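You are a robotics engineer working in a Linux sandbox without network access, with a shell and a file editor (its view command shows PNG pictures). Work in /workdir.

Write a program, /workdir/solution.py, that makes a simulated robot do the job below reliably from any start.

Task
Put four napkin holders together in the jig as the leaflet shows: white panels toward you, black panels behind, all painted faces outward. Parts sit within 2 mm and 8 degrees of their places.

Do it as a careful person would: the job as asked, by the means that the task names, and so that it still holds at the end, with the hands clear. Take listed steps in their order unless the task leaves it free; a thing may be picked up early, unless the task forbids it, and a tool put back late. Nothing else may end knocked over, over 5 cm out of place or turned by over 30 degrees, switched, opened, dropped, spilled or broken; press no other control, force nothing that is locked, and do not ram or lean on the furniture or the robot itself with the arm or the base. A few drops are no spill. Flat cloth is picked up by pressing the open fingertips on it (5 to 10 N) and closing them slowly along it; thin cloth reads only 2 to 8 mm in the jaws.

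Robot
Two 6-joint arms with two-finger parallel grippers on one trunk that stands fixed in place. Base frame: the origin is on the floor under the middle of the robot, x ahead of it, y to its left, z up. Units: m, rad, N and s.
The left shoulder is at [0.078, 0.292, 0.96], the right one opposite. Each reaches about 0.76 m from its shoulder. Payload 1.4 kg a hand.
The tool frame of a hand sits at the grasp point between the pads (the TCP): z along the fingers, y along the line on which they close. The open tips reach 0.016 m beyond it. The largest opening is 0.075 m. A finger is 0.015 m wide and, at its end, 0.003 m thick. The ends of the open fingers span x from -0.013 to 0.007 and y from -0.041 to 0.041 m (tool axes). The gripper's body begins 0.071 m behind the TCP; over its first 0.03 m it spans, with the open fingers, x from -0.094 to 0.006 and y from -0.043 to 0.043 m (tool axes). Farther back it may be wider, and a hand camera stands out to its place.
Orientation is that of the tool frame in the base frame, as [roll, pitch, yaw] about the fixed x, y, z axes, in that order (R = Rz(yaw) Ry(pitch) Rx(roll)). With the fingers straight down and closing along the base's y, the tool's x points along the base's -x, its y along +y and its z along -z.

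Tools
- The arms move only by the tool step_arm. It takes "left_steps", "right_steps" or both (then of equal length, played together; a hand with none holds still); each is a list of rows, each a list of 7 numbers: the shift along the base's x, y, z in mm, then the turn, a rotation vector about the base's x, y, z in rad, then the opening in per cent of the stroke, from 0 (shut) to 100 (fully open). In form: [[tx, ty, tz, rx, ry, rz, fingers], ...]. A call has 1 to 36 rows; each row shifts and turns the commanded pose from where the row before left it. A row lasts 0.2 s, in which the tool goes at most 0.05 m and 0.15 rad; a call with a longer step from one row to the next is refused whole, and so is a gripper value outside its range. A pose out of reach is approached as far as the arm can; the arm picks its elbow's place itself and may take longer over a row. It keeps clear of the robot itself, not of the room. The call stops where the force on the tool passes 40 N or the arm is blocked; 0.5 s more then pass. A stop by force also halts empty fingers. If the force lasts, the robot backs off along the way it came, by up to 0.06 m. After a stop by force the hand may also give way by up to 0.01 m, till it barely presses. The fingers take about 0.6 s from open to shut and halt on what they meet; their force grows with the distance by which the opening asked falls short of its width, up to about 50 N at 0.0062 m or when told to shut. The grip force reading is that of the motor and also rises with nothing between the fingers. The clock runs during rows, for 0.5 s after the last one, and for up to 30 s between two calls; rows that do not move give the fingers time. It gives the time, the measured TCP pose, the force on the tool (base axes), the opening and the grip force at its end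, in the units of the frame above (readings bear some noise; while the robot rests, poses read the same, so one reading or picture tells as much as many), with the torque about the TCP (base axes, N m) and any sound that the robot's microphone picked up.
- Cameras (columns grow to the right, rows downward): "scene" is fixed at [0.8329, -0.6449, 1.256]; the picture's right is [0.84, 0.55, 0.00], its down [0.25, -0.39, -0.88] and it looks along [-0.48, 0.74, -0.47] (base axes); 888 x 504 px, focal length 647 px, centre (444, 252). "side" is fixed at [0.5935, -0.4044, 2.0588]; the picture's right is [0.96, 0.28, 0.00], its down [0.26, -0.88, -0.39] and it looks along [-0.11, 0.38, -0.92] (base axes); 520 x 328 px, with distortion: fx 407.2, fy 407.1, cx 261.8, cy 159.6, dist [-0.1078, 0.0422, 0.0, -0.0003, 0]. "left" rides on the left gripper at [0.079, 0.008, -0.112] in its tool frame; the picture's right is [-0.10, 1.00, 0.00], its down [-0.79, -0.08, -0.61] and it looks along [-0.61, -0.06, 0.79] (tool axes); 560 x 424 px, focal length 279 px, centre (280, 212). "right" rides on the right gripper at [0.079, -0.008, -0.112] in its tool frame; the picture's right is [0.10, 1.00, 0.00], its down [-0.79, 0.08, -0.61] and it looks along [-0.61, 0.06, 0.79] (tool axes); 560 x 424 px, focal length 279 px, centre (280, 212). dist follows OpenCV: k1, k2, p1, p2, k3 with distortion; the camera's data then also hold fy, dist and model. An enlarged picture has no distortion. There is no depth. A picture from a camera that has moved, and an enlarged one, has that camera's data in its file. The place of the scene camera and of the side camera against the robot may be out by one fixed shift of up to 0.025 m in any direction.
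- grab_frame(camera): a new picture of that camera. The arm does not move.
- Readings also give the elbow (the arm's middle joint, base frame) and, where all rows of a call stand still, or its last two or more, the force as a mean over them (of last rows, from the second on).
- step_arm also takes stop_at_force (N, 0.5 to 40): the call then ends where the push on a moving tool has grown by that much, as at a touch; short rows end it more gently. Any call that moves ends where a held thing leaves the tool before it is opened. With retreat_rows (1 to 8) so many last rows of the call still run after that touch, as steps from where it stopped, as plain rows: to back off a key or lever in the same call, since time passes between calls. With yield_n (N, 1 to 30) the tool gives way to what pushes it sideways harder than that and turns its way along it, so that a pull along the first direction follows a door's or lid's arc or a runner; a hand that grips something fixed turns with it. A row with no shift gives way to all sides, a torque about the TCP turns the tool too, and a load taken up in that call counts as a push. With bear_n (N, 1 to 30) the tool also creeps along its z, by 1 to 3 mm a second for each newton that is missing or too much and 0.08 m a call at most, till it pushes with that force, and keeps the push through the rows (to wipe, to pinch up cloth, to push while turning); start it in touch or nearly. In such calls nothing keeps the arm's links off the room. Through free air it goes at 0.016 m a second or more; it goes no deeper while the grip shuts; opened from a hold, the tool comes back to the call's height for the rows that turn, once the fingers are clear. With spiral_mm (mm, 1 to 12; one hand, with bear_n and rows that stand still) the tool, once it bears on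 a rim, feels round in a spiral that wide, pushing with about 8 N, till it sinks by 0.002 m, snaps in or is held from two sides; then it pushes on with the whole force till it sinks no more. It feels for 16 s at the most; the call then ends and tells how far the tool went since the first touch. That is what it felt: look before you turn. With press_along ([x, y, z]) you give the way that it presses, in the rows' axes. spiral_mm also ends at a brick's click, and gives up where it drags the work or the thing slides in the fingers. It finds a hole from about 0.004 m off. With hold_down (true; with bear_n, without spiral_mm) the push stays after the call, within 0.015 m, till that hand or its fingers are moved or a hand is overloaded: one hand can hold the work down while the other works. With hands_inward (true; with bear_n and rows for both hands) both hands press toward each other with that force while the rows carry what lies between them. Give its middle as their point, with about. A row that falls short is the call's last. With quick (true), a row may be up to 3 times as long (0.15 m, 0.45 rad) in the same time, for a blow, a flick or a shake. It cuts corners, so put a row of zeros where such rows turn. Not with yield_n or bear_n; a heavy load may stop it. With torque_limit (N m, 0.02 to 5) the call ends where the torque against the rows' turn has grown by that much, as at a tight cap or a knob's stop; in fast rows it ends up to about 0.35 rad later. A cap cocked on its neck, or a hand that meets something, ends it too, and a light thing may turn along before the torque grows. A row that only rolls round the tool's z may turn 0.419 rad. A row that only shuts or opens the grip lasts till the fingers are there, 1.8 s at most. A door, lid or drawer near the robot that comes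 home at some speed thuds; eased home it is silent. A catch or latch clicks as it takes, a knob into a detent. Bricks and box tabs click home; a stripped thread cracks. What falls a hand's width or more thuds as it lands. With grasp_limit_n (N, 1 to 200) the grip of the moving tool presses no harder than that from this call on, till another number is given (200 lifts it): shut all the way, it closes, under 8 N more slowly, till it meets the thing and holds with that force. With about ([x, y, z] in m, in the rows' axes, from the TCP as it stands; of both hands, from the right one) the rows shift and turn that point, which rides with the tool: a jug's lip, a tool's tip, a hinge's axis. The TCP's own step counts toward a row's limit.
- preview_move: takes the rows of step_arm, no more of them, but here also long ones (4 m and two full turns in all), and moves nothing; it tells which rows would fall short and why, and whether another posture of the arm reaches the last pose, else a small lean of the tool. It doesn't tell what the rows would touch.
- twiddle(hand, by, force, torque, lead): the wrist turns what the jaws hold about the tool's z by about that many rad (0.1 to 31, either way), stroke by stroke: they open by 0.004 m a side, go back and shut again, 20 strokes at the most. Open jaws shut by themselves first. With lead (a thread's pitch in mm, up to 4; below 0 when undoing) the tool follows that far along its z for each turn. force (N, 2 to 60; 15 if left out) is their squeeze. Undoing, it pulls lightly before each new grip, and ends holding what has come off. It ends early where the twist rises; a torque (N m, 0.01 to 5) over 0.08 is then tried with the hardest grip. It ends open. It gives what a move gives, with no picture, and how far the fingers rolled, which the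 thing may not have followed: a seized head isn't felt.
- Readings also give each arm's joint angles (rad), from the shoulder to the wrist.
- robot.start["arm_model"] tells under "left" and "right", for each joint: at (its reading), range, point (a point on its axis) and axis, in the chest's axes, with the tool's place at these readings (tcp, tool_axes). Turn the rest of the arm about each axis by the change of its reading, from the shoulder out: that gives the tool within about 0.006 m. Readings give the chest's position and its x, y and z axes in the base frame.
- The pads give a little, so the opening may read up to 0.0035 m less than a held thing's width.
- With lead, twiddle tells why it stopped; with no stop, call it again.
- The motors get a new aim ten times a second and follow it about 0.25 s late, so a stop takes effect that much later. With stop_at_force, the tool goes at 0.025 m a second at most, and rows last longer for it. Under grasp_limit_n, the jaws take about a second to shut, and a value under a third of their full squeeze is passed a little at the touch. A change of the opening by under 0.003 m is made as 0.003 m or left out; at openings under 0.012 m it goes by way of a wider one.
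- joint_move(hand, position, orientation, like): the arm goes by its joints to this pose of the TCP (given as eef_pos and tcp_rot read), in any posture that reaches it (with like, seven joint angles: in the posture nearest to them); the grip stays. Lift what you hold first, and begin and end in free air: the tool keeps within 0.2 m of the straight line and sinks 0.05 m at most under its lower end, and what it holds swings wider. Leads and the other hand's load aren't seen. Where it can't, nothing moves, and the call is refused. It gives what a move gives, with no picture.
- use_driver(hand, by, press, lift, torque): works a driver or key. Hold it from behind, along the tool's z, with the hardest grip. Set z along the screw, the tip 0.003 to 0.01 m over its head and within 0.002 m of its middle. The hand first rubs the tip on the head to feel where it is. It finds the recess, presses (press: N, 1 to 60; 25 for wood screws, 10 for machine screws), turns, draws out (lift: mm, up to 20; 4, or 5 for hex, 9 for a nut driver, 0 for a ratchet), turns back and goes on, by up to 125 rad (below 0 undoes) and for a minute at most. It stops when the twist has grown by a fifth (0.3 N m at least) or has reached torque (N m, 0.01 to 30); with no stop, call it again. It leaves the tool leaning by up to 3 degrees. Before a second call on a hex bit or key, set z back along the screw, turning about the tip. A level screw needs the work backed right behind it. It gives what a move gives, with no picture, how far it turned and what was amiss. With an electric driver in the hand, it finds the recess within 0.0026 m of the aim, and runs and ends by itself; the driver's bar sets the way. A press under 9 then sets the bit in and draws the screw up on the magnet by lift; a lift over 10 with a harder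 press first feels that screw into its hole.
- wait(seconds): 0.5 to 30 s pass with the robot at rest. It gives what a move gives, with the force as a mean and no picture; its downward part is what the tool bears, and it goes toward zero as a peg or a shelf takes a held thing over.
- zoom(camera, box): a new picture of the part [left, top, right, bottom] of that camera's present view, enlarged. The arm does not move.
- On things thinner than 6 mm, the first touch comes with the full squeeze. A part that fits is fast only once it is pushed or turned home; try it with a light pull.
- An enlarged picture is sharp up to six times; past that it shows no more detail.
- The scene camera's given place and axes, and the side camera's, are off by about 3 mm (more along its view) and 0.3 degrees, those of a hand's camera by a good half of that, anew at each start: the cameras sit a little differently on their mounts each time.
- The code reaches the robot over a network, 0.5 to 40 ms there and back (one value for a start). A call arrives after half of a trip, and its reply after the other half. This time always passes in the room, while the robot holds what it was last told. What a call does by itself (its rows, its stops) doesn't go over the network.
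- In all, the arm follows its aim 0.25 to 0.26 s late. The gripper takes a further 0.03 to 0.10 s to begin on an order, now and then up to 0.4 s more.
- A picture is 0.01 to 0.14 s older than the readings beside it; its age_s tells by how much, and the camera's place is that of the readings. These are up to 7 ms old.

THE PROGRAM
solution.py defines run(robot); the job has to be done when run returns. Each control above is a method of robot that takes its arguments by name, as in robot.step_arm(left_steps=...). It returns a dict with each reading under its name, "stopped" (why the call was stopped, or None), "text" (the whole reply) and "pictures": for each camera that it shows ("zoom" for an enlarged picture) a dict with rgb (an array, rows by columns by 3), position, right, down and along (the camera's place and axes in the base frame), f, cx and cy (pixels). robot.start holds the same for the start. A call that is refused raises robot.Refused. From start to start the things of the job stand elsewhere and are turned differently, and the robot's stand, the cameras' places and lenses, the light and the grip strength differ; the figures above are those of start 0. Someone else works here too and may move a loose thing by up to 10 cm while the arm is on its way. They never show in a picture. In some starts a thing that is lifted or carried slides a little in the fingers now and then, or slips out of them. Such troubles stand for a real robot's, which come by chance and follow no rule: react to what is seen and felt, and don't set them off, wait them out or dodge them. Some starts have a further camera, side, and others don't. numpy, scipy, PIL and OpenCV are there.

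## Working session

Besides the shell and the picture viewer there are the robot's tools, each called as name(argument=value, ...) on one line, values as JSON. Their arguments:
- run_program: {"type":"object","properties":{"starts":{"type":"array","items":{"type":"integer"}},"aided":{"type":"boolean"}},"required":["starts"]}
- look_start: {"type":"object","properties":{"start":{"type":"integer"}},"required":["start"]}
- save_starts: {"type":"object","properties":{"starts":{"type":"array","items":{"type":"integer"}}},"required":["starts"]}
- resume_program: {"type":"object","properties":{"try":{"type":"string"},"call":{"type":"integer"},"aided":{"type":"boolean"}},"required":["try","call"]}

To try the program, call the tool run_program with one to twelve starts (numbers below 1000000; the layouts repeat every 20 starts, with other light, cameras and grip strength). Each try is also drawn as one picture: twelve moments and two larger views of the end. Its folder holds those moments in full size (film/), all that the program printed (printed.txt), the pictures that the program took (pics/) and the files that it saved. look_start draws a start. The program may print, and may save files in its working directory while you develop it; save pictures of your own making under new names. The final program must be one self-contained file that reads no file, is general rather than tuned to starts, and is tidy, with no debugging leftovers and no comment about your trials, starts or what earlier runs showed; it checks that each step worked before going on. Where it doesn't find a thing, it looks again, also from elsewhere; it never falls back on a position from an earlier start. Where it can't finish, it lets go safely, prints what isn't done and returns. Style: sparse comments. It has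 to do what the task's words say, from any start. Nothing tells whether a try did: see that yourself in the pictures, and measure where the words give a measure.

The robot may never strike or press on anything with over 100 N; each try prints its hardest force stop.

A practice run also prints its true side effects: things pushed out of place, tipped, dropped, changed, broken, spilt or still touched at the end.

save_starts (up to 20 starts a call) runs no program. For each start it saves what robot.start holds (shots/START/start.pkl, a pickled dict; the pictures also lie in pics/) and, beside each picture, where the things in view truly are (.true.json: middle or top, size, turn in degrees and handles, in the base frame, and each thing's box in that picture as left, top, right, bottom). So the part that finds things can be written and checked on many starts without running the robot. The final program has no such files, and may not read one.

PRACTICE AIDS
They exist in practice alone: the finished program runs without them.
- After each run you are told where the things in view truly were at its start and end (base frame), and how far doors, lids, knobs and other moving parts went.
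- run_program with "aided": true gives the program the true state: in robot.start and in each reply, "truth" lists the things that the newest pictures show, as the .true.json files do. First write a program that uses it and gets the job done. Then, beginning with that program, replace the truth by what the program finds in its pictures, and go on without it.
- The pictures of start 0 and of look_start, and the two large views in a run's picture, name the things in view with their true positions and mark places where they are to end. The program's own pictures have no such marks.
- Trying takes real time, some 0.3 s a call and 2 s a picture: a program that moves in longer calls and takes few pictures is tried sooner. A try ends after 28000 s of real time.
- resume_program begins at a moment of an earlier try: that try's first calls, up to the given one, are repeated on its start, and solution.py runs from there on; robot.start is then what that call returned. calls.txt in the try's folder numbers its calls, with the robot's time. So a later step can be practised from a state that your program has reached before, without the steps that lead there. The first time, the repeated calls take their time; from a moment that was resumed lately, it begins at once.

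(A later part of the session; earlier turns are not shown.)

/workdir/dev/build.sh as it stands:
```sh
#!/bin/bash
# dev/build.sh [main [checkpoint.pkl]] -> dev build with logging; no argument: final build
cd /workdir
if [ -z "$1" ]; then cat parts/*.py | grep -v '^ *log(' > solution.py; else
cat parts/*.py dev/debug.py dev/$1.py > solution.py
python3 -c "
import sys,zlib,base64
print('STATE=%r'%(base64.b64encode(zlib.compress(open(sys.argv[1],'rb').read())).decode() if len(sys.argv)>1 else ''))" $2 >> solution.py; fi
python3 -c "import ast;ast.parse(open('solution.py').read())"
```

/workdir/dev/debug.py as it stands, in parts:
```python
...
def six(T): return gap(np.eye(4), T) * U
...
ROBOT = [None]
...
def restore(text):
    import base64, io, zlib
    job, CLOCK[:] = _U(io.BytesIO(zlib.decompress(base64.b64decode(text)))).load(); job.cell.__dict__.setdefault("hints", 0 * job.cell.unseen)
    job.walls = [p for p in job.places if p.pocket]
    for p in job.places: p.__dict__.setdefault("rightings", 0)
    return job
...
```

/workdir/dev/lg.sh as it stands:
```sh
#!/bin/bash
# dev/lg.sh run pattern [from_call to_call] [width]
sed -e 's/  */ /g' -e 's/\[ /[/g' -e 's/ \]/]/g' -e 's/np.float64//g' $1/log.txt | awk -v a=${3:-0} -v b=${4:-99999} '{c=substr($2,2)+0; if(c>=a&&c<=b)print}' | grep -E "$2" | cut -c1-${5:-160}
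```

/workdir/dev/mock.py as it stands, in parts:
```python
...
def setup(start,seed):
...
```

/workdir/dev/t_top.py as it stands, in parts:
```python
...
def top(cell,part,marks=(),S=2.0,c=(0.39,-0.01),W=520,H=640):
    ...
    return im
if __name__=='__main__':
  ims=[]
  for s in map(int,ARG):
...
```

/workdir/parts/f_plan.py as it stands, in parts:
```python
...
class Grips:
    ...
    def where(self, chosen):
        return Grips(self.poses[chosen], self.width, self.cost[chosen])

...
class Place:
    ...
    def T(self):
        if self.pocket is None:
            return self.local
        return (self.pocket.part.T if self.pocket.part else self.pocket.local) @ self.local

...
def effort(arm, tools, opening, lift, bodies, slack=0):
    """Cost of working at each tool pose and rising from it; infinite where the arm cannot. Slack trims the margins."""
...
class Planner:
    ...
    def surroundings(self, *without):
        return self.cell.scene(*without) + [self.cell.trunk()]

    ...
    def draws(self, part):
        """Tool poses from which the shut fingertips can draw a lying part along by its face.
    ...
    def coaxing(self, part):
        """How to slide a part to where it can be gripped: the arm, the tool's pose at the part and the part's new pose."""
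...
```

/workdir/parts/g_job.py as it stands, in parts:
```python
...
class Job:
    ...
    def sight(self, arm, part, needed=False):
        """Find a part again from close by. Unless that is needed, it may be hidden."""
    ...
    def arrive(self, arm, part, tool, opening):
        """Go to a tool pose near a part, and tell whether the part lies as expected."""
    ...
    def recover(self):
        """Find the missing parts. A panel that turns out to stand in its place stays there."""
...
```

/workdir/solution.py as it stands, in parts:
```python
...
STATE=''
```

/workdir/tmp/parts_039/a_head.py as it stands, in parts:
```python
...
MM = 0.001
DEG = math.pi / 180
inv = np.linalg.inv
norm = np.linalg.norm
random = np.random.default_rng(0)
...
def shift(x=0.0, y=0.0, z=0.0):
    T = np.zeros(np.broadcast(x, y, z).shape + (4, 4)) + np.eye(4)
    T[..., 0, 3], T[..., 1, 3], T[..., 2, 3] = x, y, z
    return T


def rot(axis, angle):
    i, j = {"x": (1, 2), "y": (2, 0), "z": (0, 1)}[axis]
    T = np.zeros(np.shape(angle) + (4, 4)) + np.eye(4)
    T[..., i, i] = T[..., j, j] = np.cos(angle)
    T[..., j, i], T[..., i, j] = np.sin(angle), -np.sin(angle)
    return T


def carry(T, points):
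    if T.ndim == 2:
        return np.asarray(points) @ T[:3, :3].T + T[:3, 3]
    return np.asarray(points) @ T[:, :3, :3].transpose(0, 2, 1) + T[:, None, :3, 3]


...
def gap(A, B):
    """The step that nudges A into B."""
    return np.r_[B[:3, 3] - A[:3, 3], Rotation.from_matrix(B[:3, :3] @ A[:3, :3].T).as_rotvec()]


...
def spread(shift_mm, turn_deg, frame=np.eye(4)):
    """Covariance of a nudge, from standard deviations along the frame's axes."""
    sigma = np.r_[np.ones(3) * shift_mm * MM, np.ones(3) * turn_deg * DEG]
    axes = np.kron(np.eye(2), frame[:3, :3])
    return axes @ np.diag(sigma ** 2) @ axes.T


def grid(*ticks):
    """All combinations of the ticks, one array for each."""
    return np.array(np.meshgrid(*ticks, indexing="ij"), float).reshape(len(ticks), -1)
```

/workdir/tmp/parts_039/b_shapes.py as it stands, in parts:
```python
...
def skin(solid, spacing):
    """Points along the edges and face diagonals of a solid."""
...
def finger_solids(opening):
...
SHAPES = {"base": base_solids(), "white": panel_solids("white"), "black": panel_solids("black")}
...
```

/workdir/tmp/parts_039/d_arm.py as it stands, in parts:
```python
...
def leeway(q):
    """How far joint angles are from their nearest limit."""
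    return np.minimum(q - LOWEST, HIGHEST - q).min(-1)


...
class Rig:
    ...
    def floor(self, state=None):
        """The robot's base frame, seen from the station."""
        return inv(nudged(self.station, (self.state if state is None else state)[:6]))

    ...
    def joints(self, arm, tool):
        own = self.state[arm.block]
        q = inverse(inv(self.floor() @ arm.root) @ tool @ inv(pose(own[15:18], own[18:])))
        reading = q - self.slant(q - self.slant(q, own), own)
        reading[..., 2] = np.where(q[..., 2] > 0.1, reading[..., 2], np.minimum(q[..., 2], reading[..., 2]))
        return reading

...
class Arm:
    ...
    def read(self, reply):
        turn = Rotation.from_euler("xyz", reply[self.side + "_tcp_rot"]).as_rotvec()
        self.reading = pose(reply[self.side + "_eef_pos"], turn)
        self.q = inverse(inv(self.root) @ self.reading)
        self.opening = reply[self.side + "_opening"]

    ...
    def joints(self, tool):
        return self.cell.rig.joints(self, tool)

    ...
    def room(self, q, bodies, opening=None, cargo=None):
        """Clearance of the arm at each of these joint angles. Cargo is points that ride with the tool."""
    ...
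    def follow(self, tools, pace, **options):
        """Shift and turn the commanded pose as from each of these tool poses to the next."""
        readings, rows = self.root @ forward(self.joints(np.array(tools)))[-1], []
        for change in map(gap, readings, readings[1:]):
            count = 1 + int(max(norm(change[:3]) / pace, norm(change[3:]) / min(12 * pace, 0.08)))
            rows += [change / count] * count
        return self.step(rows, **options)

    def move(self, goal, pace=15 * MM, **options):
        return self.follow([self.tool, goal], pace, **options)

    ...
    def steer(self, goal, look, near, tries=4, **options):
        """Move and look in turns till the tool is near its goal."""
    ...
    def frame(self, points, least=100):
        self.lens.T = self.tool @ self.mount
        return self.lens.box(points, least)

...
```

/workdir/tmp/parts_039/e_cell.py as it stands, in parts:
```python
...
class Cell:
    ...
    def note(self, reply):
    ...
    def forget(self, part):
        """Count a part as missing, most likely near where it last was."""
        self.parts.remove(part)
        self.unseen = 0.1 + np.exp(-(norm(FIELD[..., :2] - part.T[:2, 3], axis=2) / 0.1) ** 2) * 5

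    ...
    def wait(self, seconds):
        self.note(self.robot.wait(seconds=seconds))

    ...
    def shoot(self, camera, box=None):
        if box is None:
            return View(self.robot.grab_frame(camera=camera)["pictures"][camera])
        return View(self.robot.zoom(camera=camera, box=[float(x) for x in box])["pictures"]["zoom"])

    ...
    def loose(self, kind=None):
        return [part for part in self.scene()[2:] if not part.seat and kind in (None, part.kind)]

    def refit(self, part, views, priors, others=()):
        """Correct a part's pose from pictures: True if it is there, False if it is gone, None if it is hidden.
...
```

View /workdir/v/m.png

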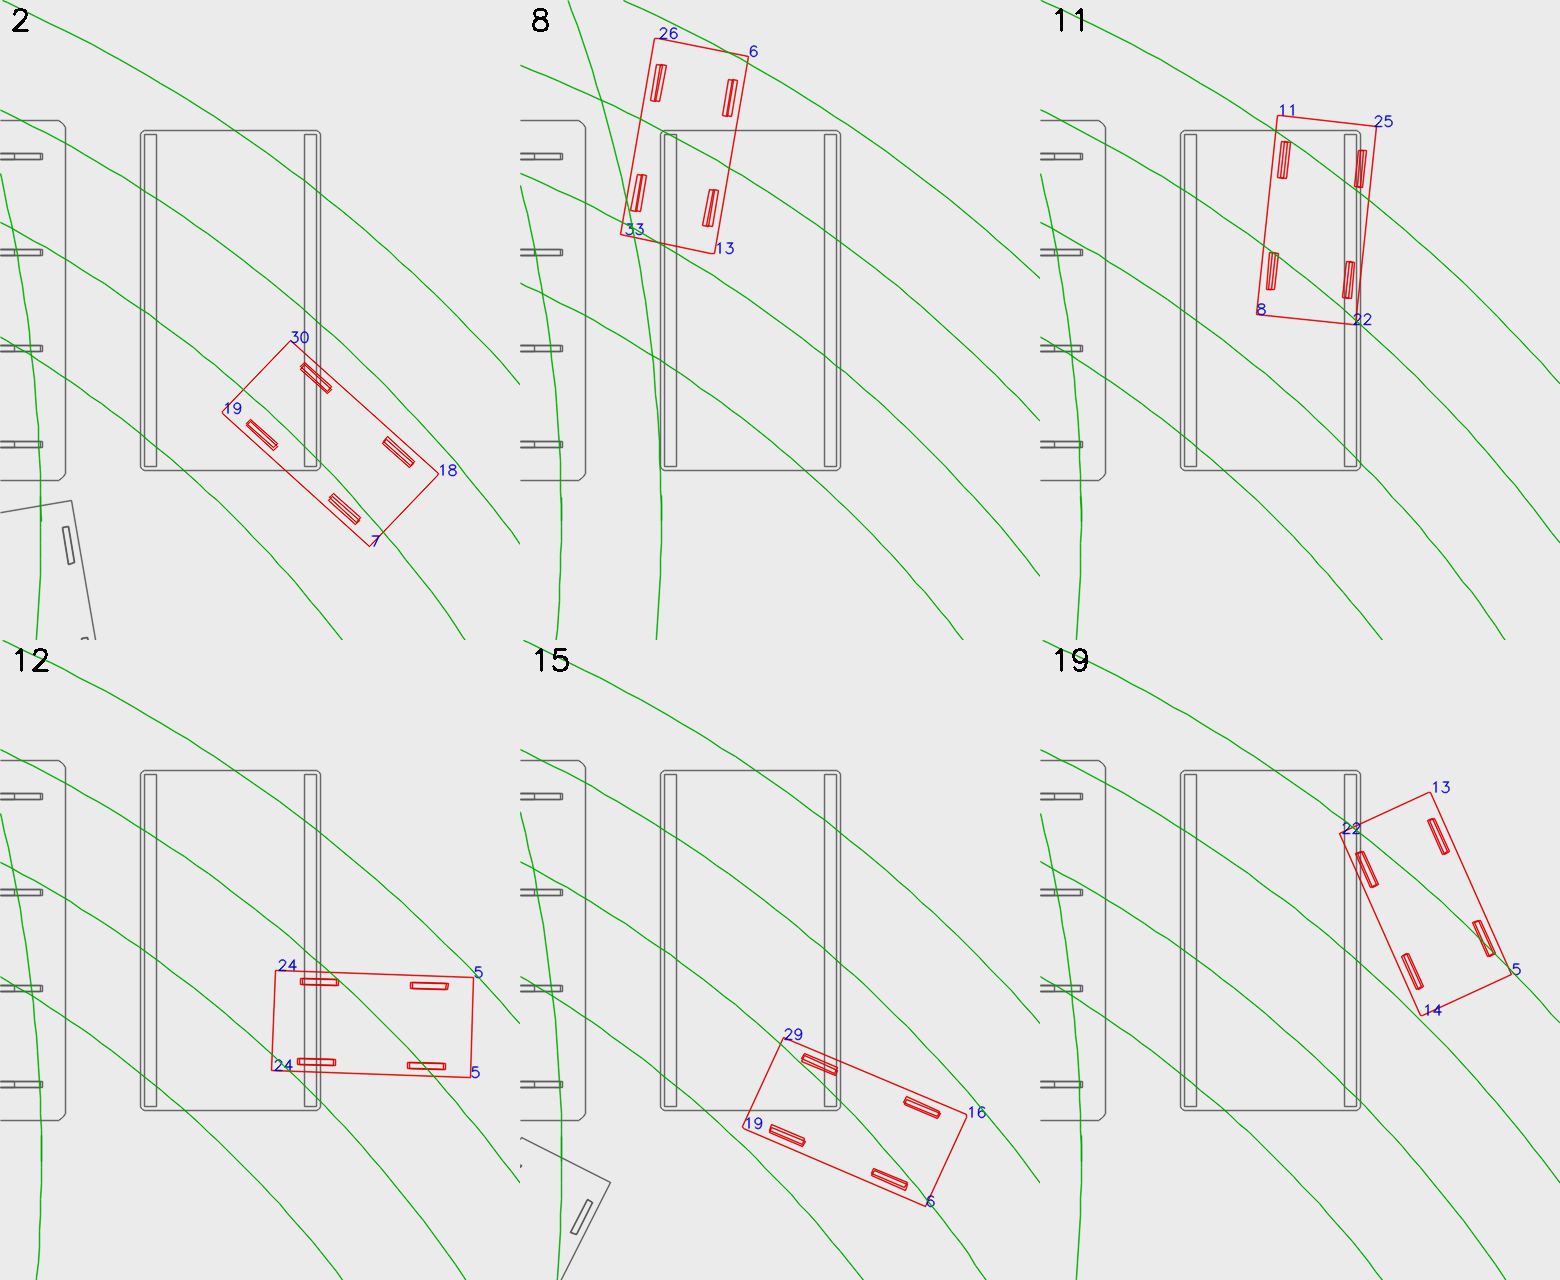

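```bash
cd /workdir && cat > dev/t_side.py <<'E'
import sys; ARG=sys.argv[1:]
src=open('dev/t_top.py').read().split("if __name__=='__main__':\n  ims")[0]; exec(src)
def sides(part,opening,count=60000):
    heading,tilt,roll=random.uniform((-math.pi,0,-math.pi),(math.pi,1.15,math.pi),(count,3)).T
    tools=rot("z",heading)@rot("y",math.pi-tilt)@rot("z",roll)
    k=random.integers(4,size=count); side=np.array([(1,0,0),(0,1,0),(-1,0,0),(0,-1,0)])[k]
    spot=carry(part.top,(side+random.uniform(-.85,.85,(count,3))*(1-abs(side))*[1,1,0])*part.half)
    way=-(side@part.top[:3,:3].T)*[1,1,0]; way/=norm(way,axis=1)[:,None]
    sol=finger_solids(opening); P=np.vstack([skin(s,2*MM) for s in (sol[0],sol[3])[:1 if opening else 2]])
    E=carry(tools,P); low=E[...,2].min(1); depth=random.uniform(4*MM,12*MM,count)
    ahead=np.einsum('npk,nk->np',E,way)
    below=np.where(E[...,2]<(low+depth)[:,None],ahead,-9); j=below.argmax(1); front=E[np.arange(count),j]
    half=np.where(E[...,2]<(low+depth-3*MM)[:,None],ahead,-9).max(1)
    over=np.degrees(np.arctan((below.max(1)-half)/(3*MM)))
    tools[:,:3,3]=spot-5*MM*way-front; tools[:,2,3]=spot[:,2]-depth-low
    return tools,spot,way,over,depth,tilt
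ims=[]
for s in map(int,ARG):
    job=setup(s,s); cell=job.cell; p=max(cell.loose('base'),key=lambda p:p.T[0,3]); im=top(cell,p,c=p.T[:2,3],S=3.); arm=cell.arms[1]
    cell.rig.state[:]=0
    px=lambda q:tuple(np.rint([(q[0]-p.T[0,3])*3000+260,320-(q[1]-p.T[1,3])*3000]).astype(int))
    for opening,off in((0,0),(.075,.035)):
        t=time.time(); tools,spot,way,over,depth,tilt=sides(p,opening,30000)
        ok=leeway(arm.joints(tools))>0; i=np.flatnonzero(ok); c=effort(arm,tools[i],opening,.03,job.plan.surroundings()); i=i[np.isfinite(c)]
        print(s,opening,ok.sum(),len(i),'%.1fs'%(time.time()-t),flush=True)
        for n in i: cv2.circle(im,px(spot[n]-way[n]*(off+.003+over[n]*.0004)),2,(255,0,0) if not opening else (0,140,255),-1)
    cv2.putText(im,str(s),(10,30),0,1,(0,0,0),2); ims.append(im)
cv2.imwrite('v/m.png',np.vstack([np.hstack(ims[:3]),np.hstack(ims[3:6])]))
E
python3 dev/t_side.py 2 8 11 12 15 19
```

```text
2 0 1508 459 1.0s
2 0.075 1742 242 0.4s
8 0 900 46 0.5s
8 0.075 925 14 0.3s
11 0 512 39 0.4s
11 0.075 537 28 0.3s
12 0 825 230 0.5s
12 0.075 912 145 0.3s
15 0 2026 695 0.7s
15 0.075 2027 346 0.5s
19 0 167 14 0.5s
19 0.075 232 3 0.2s
```

View /workdir/v/m.png

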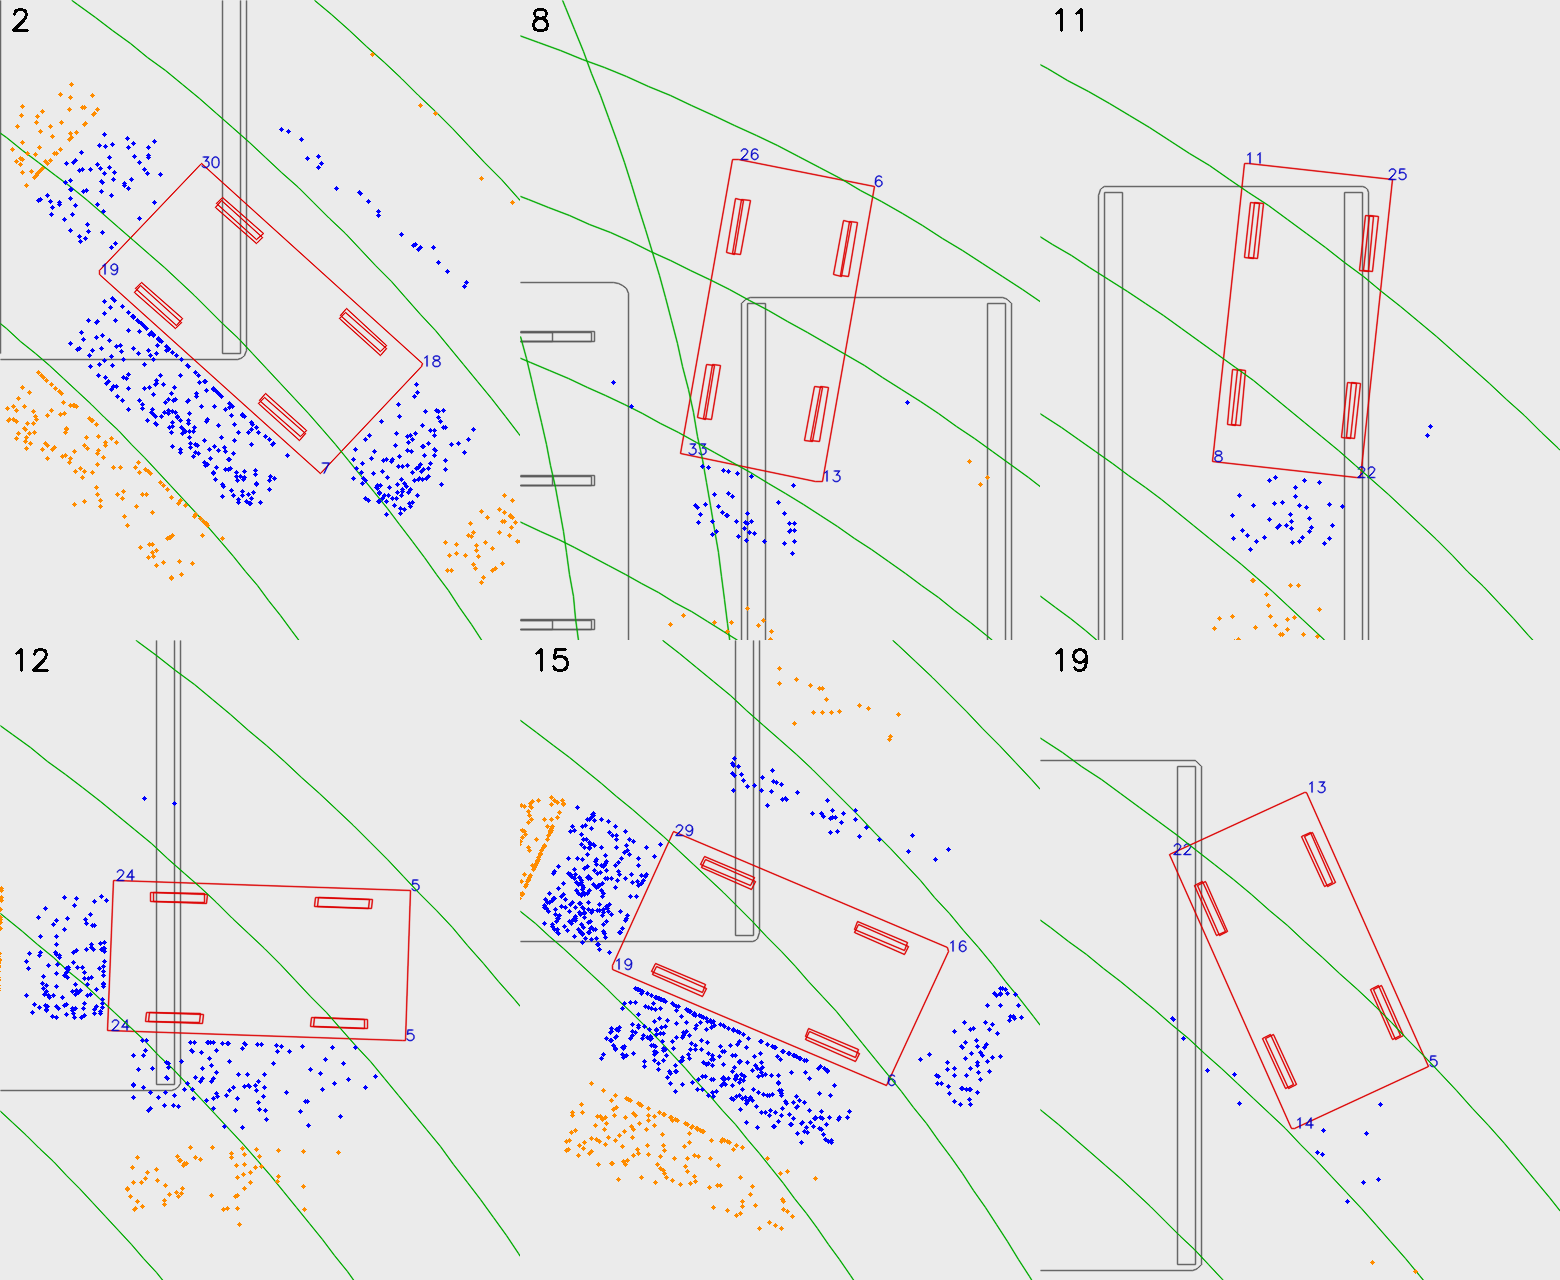

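```bash
cd /workdir; ls runs/039_start132 | head -5; ls runs/039_start132/pics | wc -l; dev/lg.sh runs/039_start132 "DRAG|CHOOSE| cmd | fit base" 143 166 200
```

```text
calls.txt
f0007.pkl
f0008.pkl
f0009.pkl
f0010.pkl
224
 237.4 c143 fit base ['l143z'] 0.99 209 moved [-0.01 -0.05 -0.53 -0.43 -0.14 -0.03] at [-63.46 45.74 17.15 -0.02 -0.34 0.32] o127
 237.4 c143 CHOOSE base [445.9 -41.22 15.21 16.25 0.73 177.62] [(40.6)] None
 237.4 c143 DRAG base
 247.0 c144 l 32 cmd [-308.6 43.7 232.1 0.4 -3.9 65.7] got [-306.3 52.8 232.2 -0.5 -4.3 65.4] F [1. 1. -0.] open 58.8 
 248.5 c145 r 3 cmd [0. 0. 0. 0. 0. 0.] got [-0.3 0.4 -0.1 0. -0. 0.] F [1. -1. 1.] open 0.0 
 259.7 c147 r 51 cmd [252.1 383.9 -236.7 5.5 -45.2 84.6] got [254.5 381.8 -235.5 -1. -43.1 84.8] F [-1. -1. 0.] open 0.0 
 260.7 c148 r 2 cmd [-0.6 0.9 -2.1 -0.2 0.1 0.2] got [-0.6 1.6 -2.3 -0.5 0. 0.5] F [2. 1. -1.] open 0.0 
 260.7 c150 fit base ['r150z'] 0.97 290 moved [0.38 -1.27 1.32 0.22 0.31 -0.07] at [446.28 -42.49 16.53 16.73 0.38 177.53] o129
 260.7 c150 fit base ['r150z'] 0.76 228 moved [0.41 -0.38 0.09 0.22 -0.04 -0.1] at [447.05 -40.76 15.12 16.68 0.03 177.46] o130
 262.0 c151 r 2 cmd [1. -0.6 -25. 0.6 0.2 -0.4] got [0.9 -0.7 -25.3 0.5 -0. 0.] F [-1. -2. 2.] open 0.0 
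 262.0 c152 fit base ['r152z'] 0.81 229 moved [0.75 -3.64 0.14 -0.28 0.18 -0.07] at [447.79 -44.4 15.26 16.94 0.46 177.34] o131
 262.9 c153 r 1 cmd [0.9 -3.7 0.4 -0.1 0.4 -0.4] got [0.8 -4. -1.4 -0.2 0.5 -0.5] F [1. 2. 0.] open 0.0 
 262.9 c154 fit base ['r154z'] 0.82 225 moved [0.53 -0.21 0.98 0.04 -0.13 0.] at [448.33 -44.62 16.24 16.74 0.39 177.36] o132
 263.7 c155 r 1 cmd [0.6 -0. 2.6 0. -0.1 -0.1] got [0.1 -0.1 1.1 -0.1 0.1 -0.1] F [-1. -0. -1.] open 0.0 
 263.7 c156 fit base ['r156z'] 0.82 225 moved [-0.13 0.6 0.39 0.02 -0.01 0.01] at [448.2 -44.01 16.63 16.73 0.36 177.38] o133
 264.5 c157 r 1 cmd [0.5 0.4 1.8 0.1 -0.1 -0.] got [0.9 0.4 2.6 -0. 0. -0.] F [0. -0. -1.] open 0.0 
 264.5 c158 fit base ['r158z'] 0.83 229 moved [0.1 -0.31 -0.26 -0.04 0.05 0.] at [448.31 -44.33 16.37 16.81 0.42 177.37] o134
 272.4 c159 r 36 cmd [-16.7 -110.3 -0.1 0.1 -0.1 -0.] got [-18.2 -111.2 0.8 -0. 0.1 -0.6] F [1. 0. -2.] open 0.0 
 273.5 c160 r 3 cmd [-0. -0. 30.1 0. -0. 0.] got [0.7 -0.1 29.6 -0.1 0.1 -0.1] F [0. 0. -0.] open 0.0 
 277.7 c162 r 17 cmd [-6.2 47.3 80.8 -16.9 -19.1 30.9] got [-6.1 47.1 80.7 -17.3 -18.5 31.2] F [0. -1. -1.] open 0.0 
 278.6 c163 r 2 cmd [0.4 0.7 -0.4 -0.3 -0.2 -0.1] got [0.7 0.9 1.9 -0.1 -0.4 0.4] F [-1. -1. -1.] open 0.0 
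 278.6 c164 fit base ['r164'] 1.00 111 moved [2.77 1.32 -3.23 0.21 10.51 4.58] at [443.58 -48.36 16.77 16.45 0.4 178.84] o137
 278.6 c164 fit base ['r164'] 1.00 111 moved [0.32 -0. 0.08 -0.12 0.74 0.38] at [443.9 -48.36 16.86 17.64 0.64 179.09] o138
 278.6 c164 fit base ['r164'] 0.93 99 moved [-0.57 0.06 0.01 0.02 -0.01 0.08] at [443.4 -47.07 15.12 -17.63 -0.62 -179.09] o139
 278.6 c164 CHOOSE base [443.4 -47.07 15.12 -17.63 -0.62 -179.09] [(40.2)] None
 278.6 c164 DRAG base
 286.5 c165 r 21 cmd [19.3 58.7 -89.6 18.5 22.2 -35.8] got [19.2 58.4 -90.6 18.9 21.9 -35.8] F [-4. -5. 1.] open 0.0 
```

```bash
cd /workdir && python3 dev/t_stats.py g 03 | grep -v "cant 0" | cut -c1-170; echo; python3 dev/t_stats.py g 03 | grep "cant 0" | cut -c1-170 | head -40
```

```text
031_start110 c143 GRIP at [ 351. -104.   13.] tilt 17 x 5 cant 9 slant 40 LAY_DOWN right
034_start107 c158 GRIP at [393. 126.  13.] tilt 9 x -55 cant 9 slant 53 LAY_DOWN right
035_start125 c209 GRIP at [-375.   46.   20.] tilt 0 x -13 cant 9 slant 11 LAY_DOWN left
035_start125 c235 GRIP at [-240.  164.    9.] tilt 10 x 2 cant 9 slant 11 CHOOSE base [-239.78  163.6     5.55    0.04 
039_start128 c276 GRIP at [341.   1.  20.] tilt 17 x -39 cant 18 slant 48 SETBACK a base part is no longer where it was
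039_start132 c230 GRIP at [445. -81.  15.] tilt 24 x -46 cant 18 slant 42 SETBACK the right hand did not get the base p
039_start132 c248 GRIP at [447. -84.  15.] tilt 23 x -38 cant 18 slant 42 SETBACK a base part is no longer where it was

031_start111 c96 GRIP at [396.  40.  19.] tilt 16 x -53 cant 0 slant 46 CHOOSE base [397.15  40.73  16.41 -11.45 -12.
031_start111 c282 GRIP at [388.  46.  16.] tilt 12 x -55 cant 0 slant 52 LAY_DOWN right
031_start116 c64 GRIP at [-133.  -18.   22.] tilt 0 x -33 cant 0 slant 19 LAY_DOWN left
031_start117 c217 GRIP at [403.   2.  18.] tilt 15 x -41 cant 0 slant 52 LAY_DOWN right
031_start119 c108 GRIP at [-375.   46.   20.] tilt 0 x -4 cant 0 slant 13 SETBACK the left hand did not get the base pa
031_start119 c129 GRIP at [-376.   47.   22.] tilt 0 x -1 cant 0 slant 19 SETBACK the left arm is held back
031_start119 c137 GRIP at [-375.   46.   21.] tilt 0 x 0 cant 0 slant 13 SETBACK the left hand did not get the base pa
031_start119 c155 GRIP at [-376.   47.   22.] tilt 0 x -4 cant 0 slant 13 SETBACK the left hand did not get the base pa
031_start119 c169 GRIP at [-375.   46.   21.] tilt 0 x -4 cant 0 slant 13 SETBACK the left hand did not get the base pa
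034_start103 c83 GRIP at [-101. -130.   16.] tilt 10 x 4 cant 0 slant 13 SETBACK a base part is no longer where it was
034_start103 c196 GRIP at [-178. -159.    7.] tilt 2 x 2 cant 0 slant 6 SETBACK the right arm is held back
034_start103 c205 GRIP at [-178. -160.    6.] tilt 0 x 33 cant 0 slant 19 SETBACK a base part is no longer where it was
034_start103 c225 GRIP at [-178. -159.    7.] tilt 2 x -17 cant 0 slant 6 SETBACK the right arm is held back
034_start103 c233 GRIP at [-178. -160.    6.] tilt 0 x -38 cant 0 slant 13 SETBACK the right arm is held back
034_start103 c241 GRIP at [-178. -160.    8.] tilt 0 x 46 cant 0 slant 13 SETBACK a base part is no longer where it was
034_start103 c261 GRIP at [-177. -159.    7.] tilt 2 x 32 cant 0 slant 13 LAY_DOWN left
035_start121 c92 GRIP at [-87. -54.  22.] tilt 2 x 2 cant 0 slant 6 SETBACK a base part is no longer where it was
035_start122 c34 GRIP at [-105.   58.   21.] tilt 0 x -4 cant 0 slant 13 SETBACK a base part is no longer where it was
039_start131 c166 GRIP at [402.  25.  18.] tilt 17 x -39 cant 0 slant 46 LAY_DOWN right
039_start132 c92 GRIP at [-374.   46.   20.] tilt 0 x -5 cant 0 slant 19 SETBACK the left arm is held back
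039_start135 c99 GRIP at [ 260. -154.    6.] tilt 0 x -7 cant 0 slant 26 SETBACK a base part is no longer where it was
```

```bash
cd /workdir && cat dev/main_x.py; cat dev/ed.py; cat dev/lg.sh; cat dev/ov.py; sed -n 140,146p runs/039_start132/calls.txt | cut -c1-200; df -h . | tail -1
```

```text
def checkpoint(job): pass
def run(robot):
    DUMP["fits"]=False; ROBOT[0]=robot
    job=restore(STATE); cell=job.cell; arm=cell.arms[0]; arm.asked=0; cell.note(robot.wait(seconds=.5))
    part=max(cell.loose("black"),key=lambda p:p.T[1,3])
    v=cell.shoot("scene"); v.T=cell.rig.floor()@v.stated
    box=v.box(carry(part.T,grid((-.06,.06),0,(0,.14)).T)); ims=[]
    for k in range(12):
        ims.append(cell.shoot("scene",box).rgb[::2,::2,::-1])
        print(k,(arm.tool[:3,3]*1e3).round(1),cell.reply["left_ft_force"],cell.reply["left_moment"],arm.opening,cell.reply["left_grasp_force"],cell.reply["stopped"])
        arm.step([[0,0,.004 if k<6 else .008,0,0,0]])
    cv2.imwrite("m.png",np.vstack([np.hstack(ims[k:k+4]) for k in (0,4,8)]))
A_,B,C,D,E_,F,G=['parts/'+n+'.py' for n in 'a_head b_shapes c_vision d_arm e_cell f_plan g_job'.split()]
def sub(f,a,b,n=1):
    s=open(f).read(); assert s.count(a)>=1,(f,a); open(f,'w').write(s.replace(a,b) if n==0 else s.replace(a,b,n))
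def between(f,a,b,new):
    s=open(f).read(); i=s.index(a); j=s.index(b,i) if b else len(s); open(f,'w').write(s[:i]+new+s[j:])
#!/bin/bash
# dev/lg.sh run pattern [from_call to_call] [width]
sed -e 's/  */ /g' -e 's/\[ /[/g' -e 's/ \]/]/g' -e 's/np.float64//g' $1/log.txt | awk -v a=${3:-0} -v b=${4:-99999} '{c=substr($2,2)+0; if(c>=a&&c<=b)print}' | grep -E "$2" | cut -c1-${5:-160}
import sys,cv2;sys.path.insert(0,'/workdir/dev');from mont import mont
import glob
d=sys.argv[1];ims=[];names=sys.argv[4:]
for n in names:
    f=f'{d}/o{int(n):03d}.jpg' if n.isdigit() else glob.glob(f'{d}/{n}*')[0]
    i=cv2.imread(f)
    if i.shape[1]>560: i=cv2.resize(i,(560,round(i.shape[0]*560/i.shape[1])),interpolation=cv2.INTER_AREA)
    ims.append(i)
cv2.imwrite('/workdir/v/m.png',mont(ims,int(sys.argv[2]),names,float(sys.argv[3])))
140 233.7 s step_arm
141 235.4 s step_arm
142 237.4 s wait
143 237.4 s zoom
144 247.0 s step_arm
145 248.5 s step_arm
146 256.2 s step_arm
/dev/vda        252G  8.0G   74G  10% /
```

```bash
cd /workdir && cat > dev/main_x.py <<'E'
def checkpoint(job): pass
def run(robot):
    DUMP["fits"]=False; ROBOT[0]=robot
    job=restore(STATE); cell=job.cell; self=job; cell.note(robot.wait(seconds=.5))
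    for b in cell.parts: b.solids=SHAPES[b.kind]
    part=max(cell.loose("base"),key=lambda p:p.T[0,3])
    Planner.shoves=staticmethod(lambda part:[])
    arm,touch,end,pushes=job.plan.coaxing(part)
    grip, slide = inv(part.T) @ touch, (end - part.T)[:2, 3]
    print(six(touch),slide/MM)
    self.arrive(arm, part, shift(z=0.03) @ touch, 0)
    arm.steer(lambda: shift(z=.003) @ part.T @ grip, lambda: self.sight(arm, part), 1.8 * MM, stop_at_force=20)
    ims=[]
    def show(tag):
        view=arm.shoot(arm.frame(carry(part.T, part.corners), 190)); seen=cell.refit(part,[view],[spread(2,3),spread(6,7)])
        c=carry(inv(part.top)@arm.tool,grid((-.0055,.0055),(-.003,.003),.016).T); c=c[c[:,2].argmin()]
        print(tag,seen,"part",six(part.T)[:3].round(1),"tilt %.1f"%np.degrees(np.arccos(part.top[2,2])),"corner in part",(c/MM).round(1),"tool",six(arm.tool)[:3].round(1),"F",cell.rig.floor()[:3,:3]@cell.reply["right_ft_force"])
        ims.append(cv2.resize(cell.shoot("right",[200,130,360,251]).rgb[...,::-1],(400,303)))
    show("above")
    tip = inv(part.top) @ part.T @ grip @ shift(z=0.016)
    way=[arm.tool]; way.append(shift(z=(part.T @ grip - arm.tool)[2, 3] - .011) @ arm.tool)
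    arm.follow(way,4*MM); show("down")
    for k in range(3):
        way.append(shift(*part.top[:3, 1] * np.sign(tip[1, 3]) * 0.004) @ way[-1]); arm.follow(way[-2:],4*MM); show("cross")
    for k in range(7):
        way.append(shift(*slide/norm(slide)*.005) @ way[-1]); arm.follow(way[-2:],4*MM); show("pull")
    cv2.imwrite("m.png",np.vstack([np.hstack(ims[k:k+4]) for k in (0,4,8)]))
    arm.move(shift(z=.04)@arm.tool)
E
dev/build.sh main_x runs/039_start132/k0143.pkl
```

```text
(no output)
```

resume_program(try="039_start132", call=143)

```text
start 132: the program ran to its end; ended at 277 s after 49 calls; force stops 0; side effects: none; picture: runs/040_start132/film.png
truly, at the start (base frame, m): white panel middle [0.257, 0.158, 0.783], turned -45.0 degrees; white panel middle [0.291, 0.192, 0.783], turned -45.0 degrees; white panel middle [0.325, 0.226, 0.783], turned -45.0 degrees; white panel middle [0.358, 0.26, 0.783], turned -45.0 degrees; white base middle [0.281, 0.016, 0.743], turned -67.0 degrees; white base middle [0.238, 0.344, 0.758], turned -47.0 degrees; black panel middle [0.582, -0.168, 0.783], turned -45.0 degrees; black panel middle [0.616, -0.134, 0.783], turned -45.0 degrees; black panel middle [0.649, -0.1, 0.783], turned -45.0 degrees; black panel middle [0.683, -0.066, 0.783], turned -45.0 degrees; white base middle [0.756, -0.299, 0.752], turned -47.0 degrees; white base middle [0.455, -0.18, 0.743], turned 121.0 degrees; leaflet middle [0.703, 0.261, 0.873], turned -57.0 degrees
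truly, at the end (base frame, m): white panel middle [0.257, 0.158, 0.783], turned -45.0 degrees; white panel middle [0.291, 0.192, 0.783], turned -45.0 degrees; white panel middle [0.325, 0.226, 0.783], turned -45.0 degrees; white panel middle [0.358, 0.26, 0.783], turned -45.0 degrees; white base middle [0.392, 0.058, 0.755], turned -45.0 degrees; white base middle [0.458, 0.123, 0.755], turned -45.0 degrees; black panel middle [0.582, -0.168, 0.783], turned -45.0 degrees; black panel middle [0.616, -0.134, 0.783], turned -45.0 degrees; black panel middle [0.649, -0.1, 0.783], turned -45.0 degrees; black panel middle [0.683, -0.066, 0.783], turned -45.0 degrees; white base middle [0.748, -0.303, 0.753], turned -45.0 degrees; white base middle [0.483, -0.033, 0.755], turned -45.0 degrees
[ 412.6   -63.02   36.88 -119.11   52.42    8.53] [-17.36 -98.48]
above True part [447.9 -44.   16.1] tilt 10.9 corner in part [29.1 14.3  4.8] tool [414.6 -65.1  40.8] F [-1.9  -1.36 -0.9 ]
down True part [446.6 -46.4  16.6] tilt 10.8 corner in part [24.1  9.  -1.9] tool [416.8 -62.4  33.6] F [-1.33 -1.21  1.1 ]
cross True part [447.4 -47.9  17.7] tilt 10.8 corner in part [23.4  9.2 -2.3] tool [418.  -64.2  34.1] F [2.31 2.92 1.1 ]
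cross True part [446.9 -48.7  17.7] tilt 10.9 corner in part [22.8 11.7 -2.6] tool [418.  -67.7  33.8] F [ 2.11  1.15 -0.4 ]
cross True part [446.9 -49.2  18.3] tilt 10.7 corner in part [22.  15.8 -3.5] tool [418.5 -72.3  33.3] F [ 4.21  4.27 -0.6 ]
pull True part [446.1 -51.6  17.3] tilt 11.1 corner in part [22.9 17.9 -2.5] tool [417.2 -77.1  33.6] F [ 2.6   2.78 -0.1 ]
pull True part [445.1 -54.2  17. ] tilt 11.2 corner in part [23.2 18.7 -2.1] tool [416.2 -80.9  33.7] F [ 2.1   3.27 -0.2 ]
pull True part [444.4 -56.3  17.1] tilt 11.3 corner in part [22.9 22.5 -2.1] tool [415.9 -86.9  33.8] F [3.45 2.5  0.2 ]
pull True part [444.7 -55.9  22.4] tilt 0.6 corner in part [25.8 29.  -6.2] tool [413.3 -92.8  30.5] F [ 2.6   1.79 -0.1 ]
pull True part [444.5 -58.4  18.5] tilt 11.0 corner in part [ 25.8  33.6 -11.5] tool [411.1 -99.4  27. ] F [ 2.39  2.   -1.2 ]
pull True part [444.1 -58.8  18.9] tilt 10.9 corner in part [ 27.4  40.4 -14.2] tool [ 408.5 -106.4   25.2] F [ 1.97  1.71 -1.5 ]
pull True part [444.6 -59.5  18.9] tilt 10.9 corner in part [ 28.4  44.3 -15.3] tool [ 407.8 -111.1   24.4] F [ 2.39  1.86 -1.  ]
[ WARN:0@207.686] global loadsave.cpp:1063 imwrite_ Unsupported depth image for selected encoder is fallbacked to CV_8U.
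```

View /workdir/runs/040_start132/m.png

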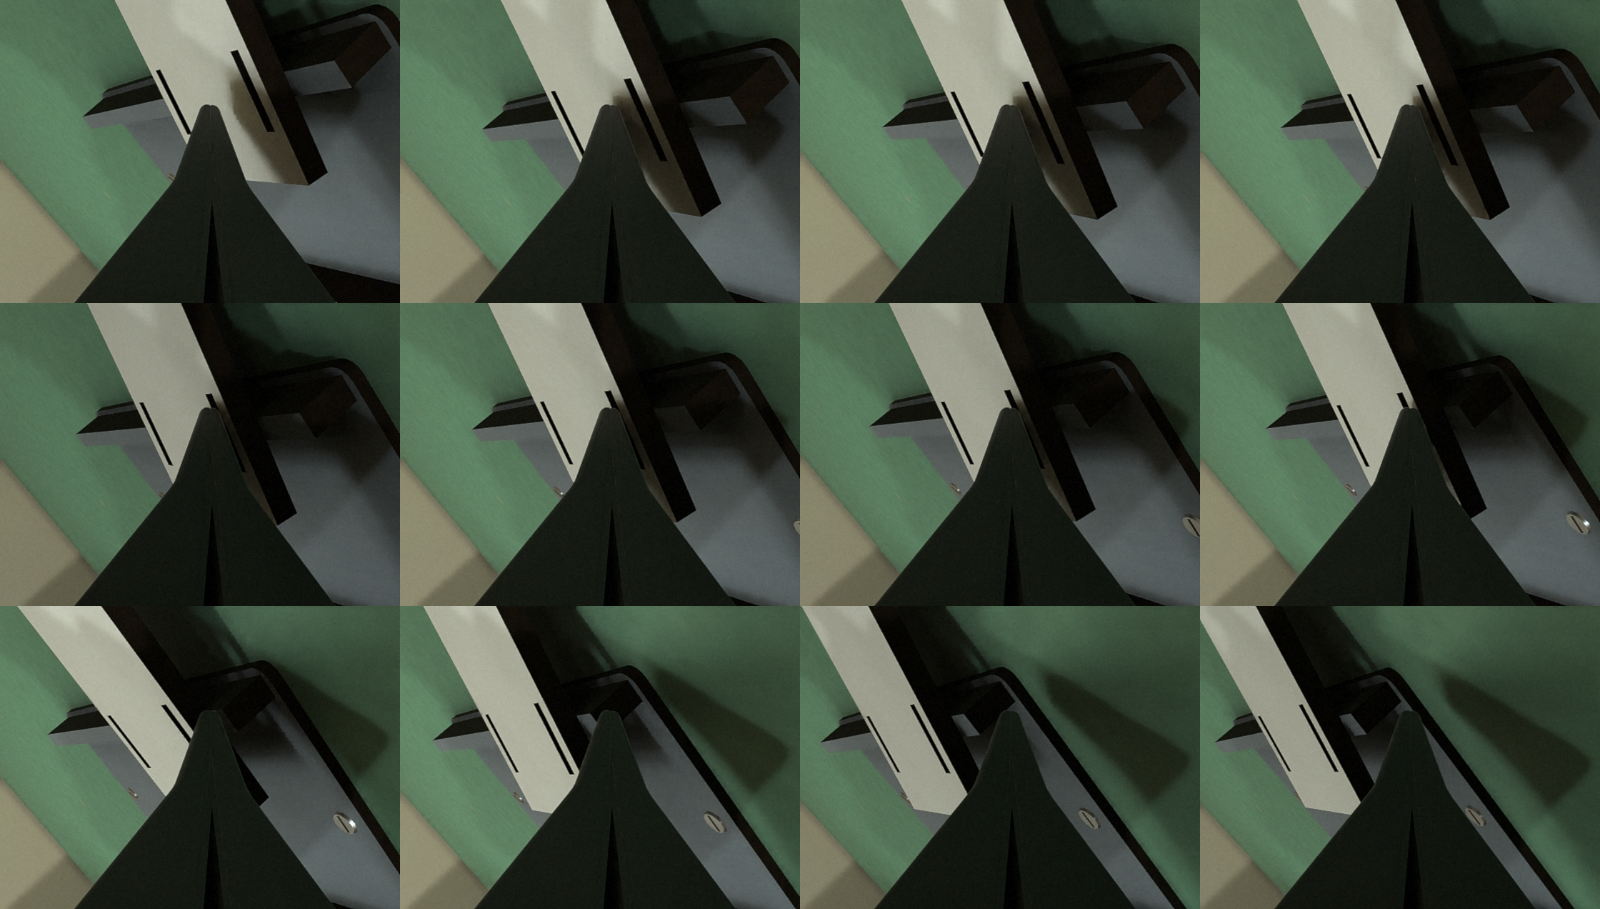

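```bash
cd /workdir && cat > dev/t_end.py <<'E'
import sys; ARG=sys.argv[1:]; sys.argv=sys.argv[:1]
exec(open('dev/mock.py').read().split("if __name__")[0])
for s in map(int,ARG):
  for seed in (0,1,2):
    job=setup(s,s+20*seed); cell=job.cell; p=max(cell.loose('base'),key=lambda p:p.T[0,3]); arm=cell.arms[1]; bodies=job.plan.surroundings(p)
    if seed==0: cell.rig.state[:]=0
    out=[]
    for cant,yaw in ((0,0),(9,0),(14,0),(0,8),(9,8),(0,16),(9,16)):
        along,tilt,c,y,flip=grid(np.array([36,42,-36,-42])*MM,np.arange(-65,66,3.25)*DEG,np.array([cant,-cant])*DEG,np.array([yaw,-yaw])*DEG,[0,math.pi])
        height=-.0047+6.3*MM*abs(np.sin(tilt))-.44*.05*abs(np.sin(c))
        T=p.T@shift(along,0,height)@rot('z',y)@rot('x',c)@rot('z',flip)@rot('y',math.pi+tilt)@shift(z=-.016)
        q=arm.joints(T); qq=q.copy(); qq[:,2]=1; ok=(leeway(qq)>0)&(q[:,2]>-.1); i=np.flatnonzero(ok)
        i=i[arm.room(q[i],bodies,.064)>-.4*MM] if len(i) else i
        if len(i): k=i[q[i,2].argmax()]; out.append('c%d y%d: %.2f (%.0f)'%(cant,yaw,q[k,2],abs(tilt[k])/DEG))
        else: out.append('c%d y%d: -'%(cant,yaw))
    print(s,' | '.join(out),flush=True)
E
python3 dev/t_end.py 8 11 12 19 17 15 2
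```

```text
8 c0 y0: 0.41 (55) | c9 y0: 0.41 (52) | c14 y0: - | c0 y8: 0.68 (58) | c9 y8: - | c0 y16: - | c9 y16: -
8 c0 y0: -0.04 (55) | c9 y0: - | c14 y0: - | c0 y8: 0.45 (58) | c9 y8: -0.09 (52) | c0 y16: - | c9 y16: -
8 c0 y0: 0.20 (55) | c9 y0: 0.20 (52) | c14 y0: - | c0 y8: 0.57 (58) | c9 y8: - | c0 y16: - | c9 y16: -
11 c0 y0: - | c9 y0: 0.10 (49) | c14 y0: - | c0 y8: - | c9 y8: 0.29 (46) | c0 y16: - | c9 y16: 0.31 (42)
11 c0 y0: - | c9 y0: 0.17 (49) | c14 y0: -0.09 (49) | c0 y8: - | c9 y8: 0.31 (46) | c0 y16: - | c9 y16: 0.33 (42)
11 c0 y0: - | c9 y0: -0.03 (49) | c14 y0: - | c0 y8: - | c9 y8: 0.21 (46) | c0 y16: - | c9 y16: 0.24 (42)
12 c0 y0: - | c9 y0: - | c14 y0: - | c0 y8: - | c9 y8: - | c0 y16: - | c9 y16: -
12 c0 y0: - | c9 y0: - | c14 y0: - | c0 y8: - | c9 y8: - | c0 y16: - | c9 y16: -
12 c0 y0: - | c9 y0: - | c14 y0: - | c0 y8: - | c9 y8: - | c0 y16: - | c9 y16: -
19 c0 y0: - | c9 y0: - | c14 y0: - | c0 y8: - | c9 y8: - | c0 y16: - | c9 y16: -
19 c0 y0: - | c9 y0: - | c14 y0: - | c0 y8: - | c9 y8: - | c0 y16: - | c9 y16: -
19 c0 y0: - | c9 y0: - | c14 y0: - | c0 y8: - | c9 y8: - | c0 y16: - | c9 y16: -
17 c0 y0: 0.67 (55) | c9 y0: 0.26 (55) | c14 y0: -0.08 (55) | c0 y8: 0.86 (55) | c9 y8: 0.54 (52) | c0 y16: 0.93 (52) | c9 y16: 0.77 (52)
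17 c0 y0: 0.58 (55) | c9 y0: -0.03 (55) | c14 y0: - | c0 y8: 0.79 (55) | c9 y8: 0.43 (52) | c0 y16: 0.87 (52) | c9 y16: 0.69 (52)
17 c0 y0: 0.58 (55) | c9 y0: -0.02 (55) | c14 y0: - | c0 y8: 0.79 (55) | c9 y8: 0.43 (52) | c0 y16: 0.87 (52) | c9 y16: 0.69 (52)
15 c0 y0: - | c9 y0: 0.33 (32) | c14 y0: - | c0 y8: -0.10 (16) | c9 y8: 0.48 (13) | c0 y16: -0.08 (29) | c9 y16: 0.44 (26)
15 c0 y0: - | c9 y0: 0.15 (32) | c14 y0: 0.06 (3) | c0 y8: - | c9 y8: 0.38 (13) | c0 y16: - | c9 y16: 0.32 (26)
15 c0 y0: - | c9 y0: 0.46 (32) | c14 y0: - | c0 y8: - | c9 y8: 0.57 (13) | c0 y16: -0.05 (29) | c9 y16: 0.55 (26)
2 c0 y0: - | c9 y0: - | c14 y0: - | c0 y8: - | c9 y8: - | c0 y16: - | c9 y16: -0.09 (39)
2 c0 y0: - | c9 y0: - | c14 y0: - | c0 y8: - | c9 y8: - | c0 y16: - | c9 y16: -0.05 (39)
2 c0 y0: - | c9 y0: - | c14 y0: - | c0 y8: - | c9 y8: - | c0 y16: - | c9 y16: -
```

```bash
cd /workdir && cat > dev/main_x.py <<'E'
def checkpoint(job): pass
def run(robot):
    DUMP["fits"]=False; ROBOT[0]=robot
    job=restore(STATE); cell=job.cell; self=job; cell.note(robot.wait(seconds=.5)); arm=cell.arms[1]
    for b in cell.parts: b.solids=SHAPES[b.kind]
    part=max(cell.loose("base"),key=lambda p:p.T[0,3])
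    for press,sharp in TRIALS:
        bodies=job.plan.surroundings(part); tools=job.plan.draws(part); way=WAY/norm(WAY)
        tools=tools.where((leeway(arm.joints(tools.poses))>0)&(tools.poses[:,2,2]>-.9)&(tools.cost<tools.cost.min()+8))
        tools=tools.where(np.isfinite(effort(arm,tools.poses,0,.03,bodies)))
        tips=carry(tools.poses,grid((-.0055,.0055),(-.003,.003),(.016,.01)).T); fl=tips-tips[np.arange(len(tips)),tips[...,2].argmin(1)][:,None]
        slope=np.where(fl@way>1e-4,fl[...,2]/np.maximum(fl@way,1e-4),9).min(1)
        k=np.argmin(abs(slope-sharp)); touch=tools.poses[k]
        grip, slide = inv(part.T) @ touch, WAY
        self.arrive(arm, part, shift(z=0.03) @ touch, 0); start=part.T
        arm.steer(lambda: shift(z=.003) @ part.T @ grip, lambda: self.sight(arm, part), 1.8 * MM, stop_at_force=20)
        tip = inv(part.top) @ part.T @ grip @ shift(z=0.016)
        w=[arm.tool]; w.append(shift(z=(part.T @ grip - arm.tool)[2, 3] - press) @ arm.tool)
        w.append(shift(*part.top[:3, 1] * np.sign(tip[1, 3]) * 0.012) @ w[-1]); w.append(shift(*slide)@w[-1])
        arm.follow(w+[shift(z=press+.004)@w[-1]],4*MM,stop_at_force=25); arm.move(shift(z=.03)@arm.tool)
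        cell.forget(part); job.recover(); part=max(cell.loose("base"),key=lambda p:p.T[0,3])
        print("press",press,"slope %.2f (%.2f..%.2f of %d)"%(slope[k],slope.min(),slope.max(),len(slope)),"tip",six(tip)[:3].round(),"axes z",touch[:3,:3][2].round(2),"moved",(gap(start,part.T)*U).round(),"tilt %.0f"%np.degrees(np.arccos(part.top[2,2])))
WAY=np.array([0,-.02,0]); TRIALS=[(.011,9),(.028,9),(.028,.45)]
E
dev/build.sh main_x runs/039_start132/k0143.pkl
```

```text
(no output)
```

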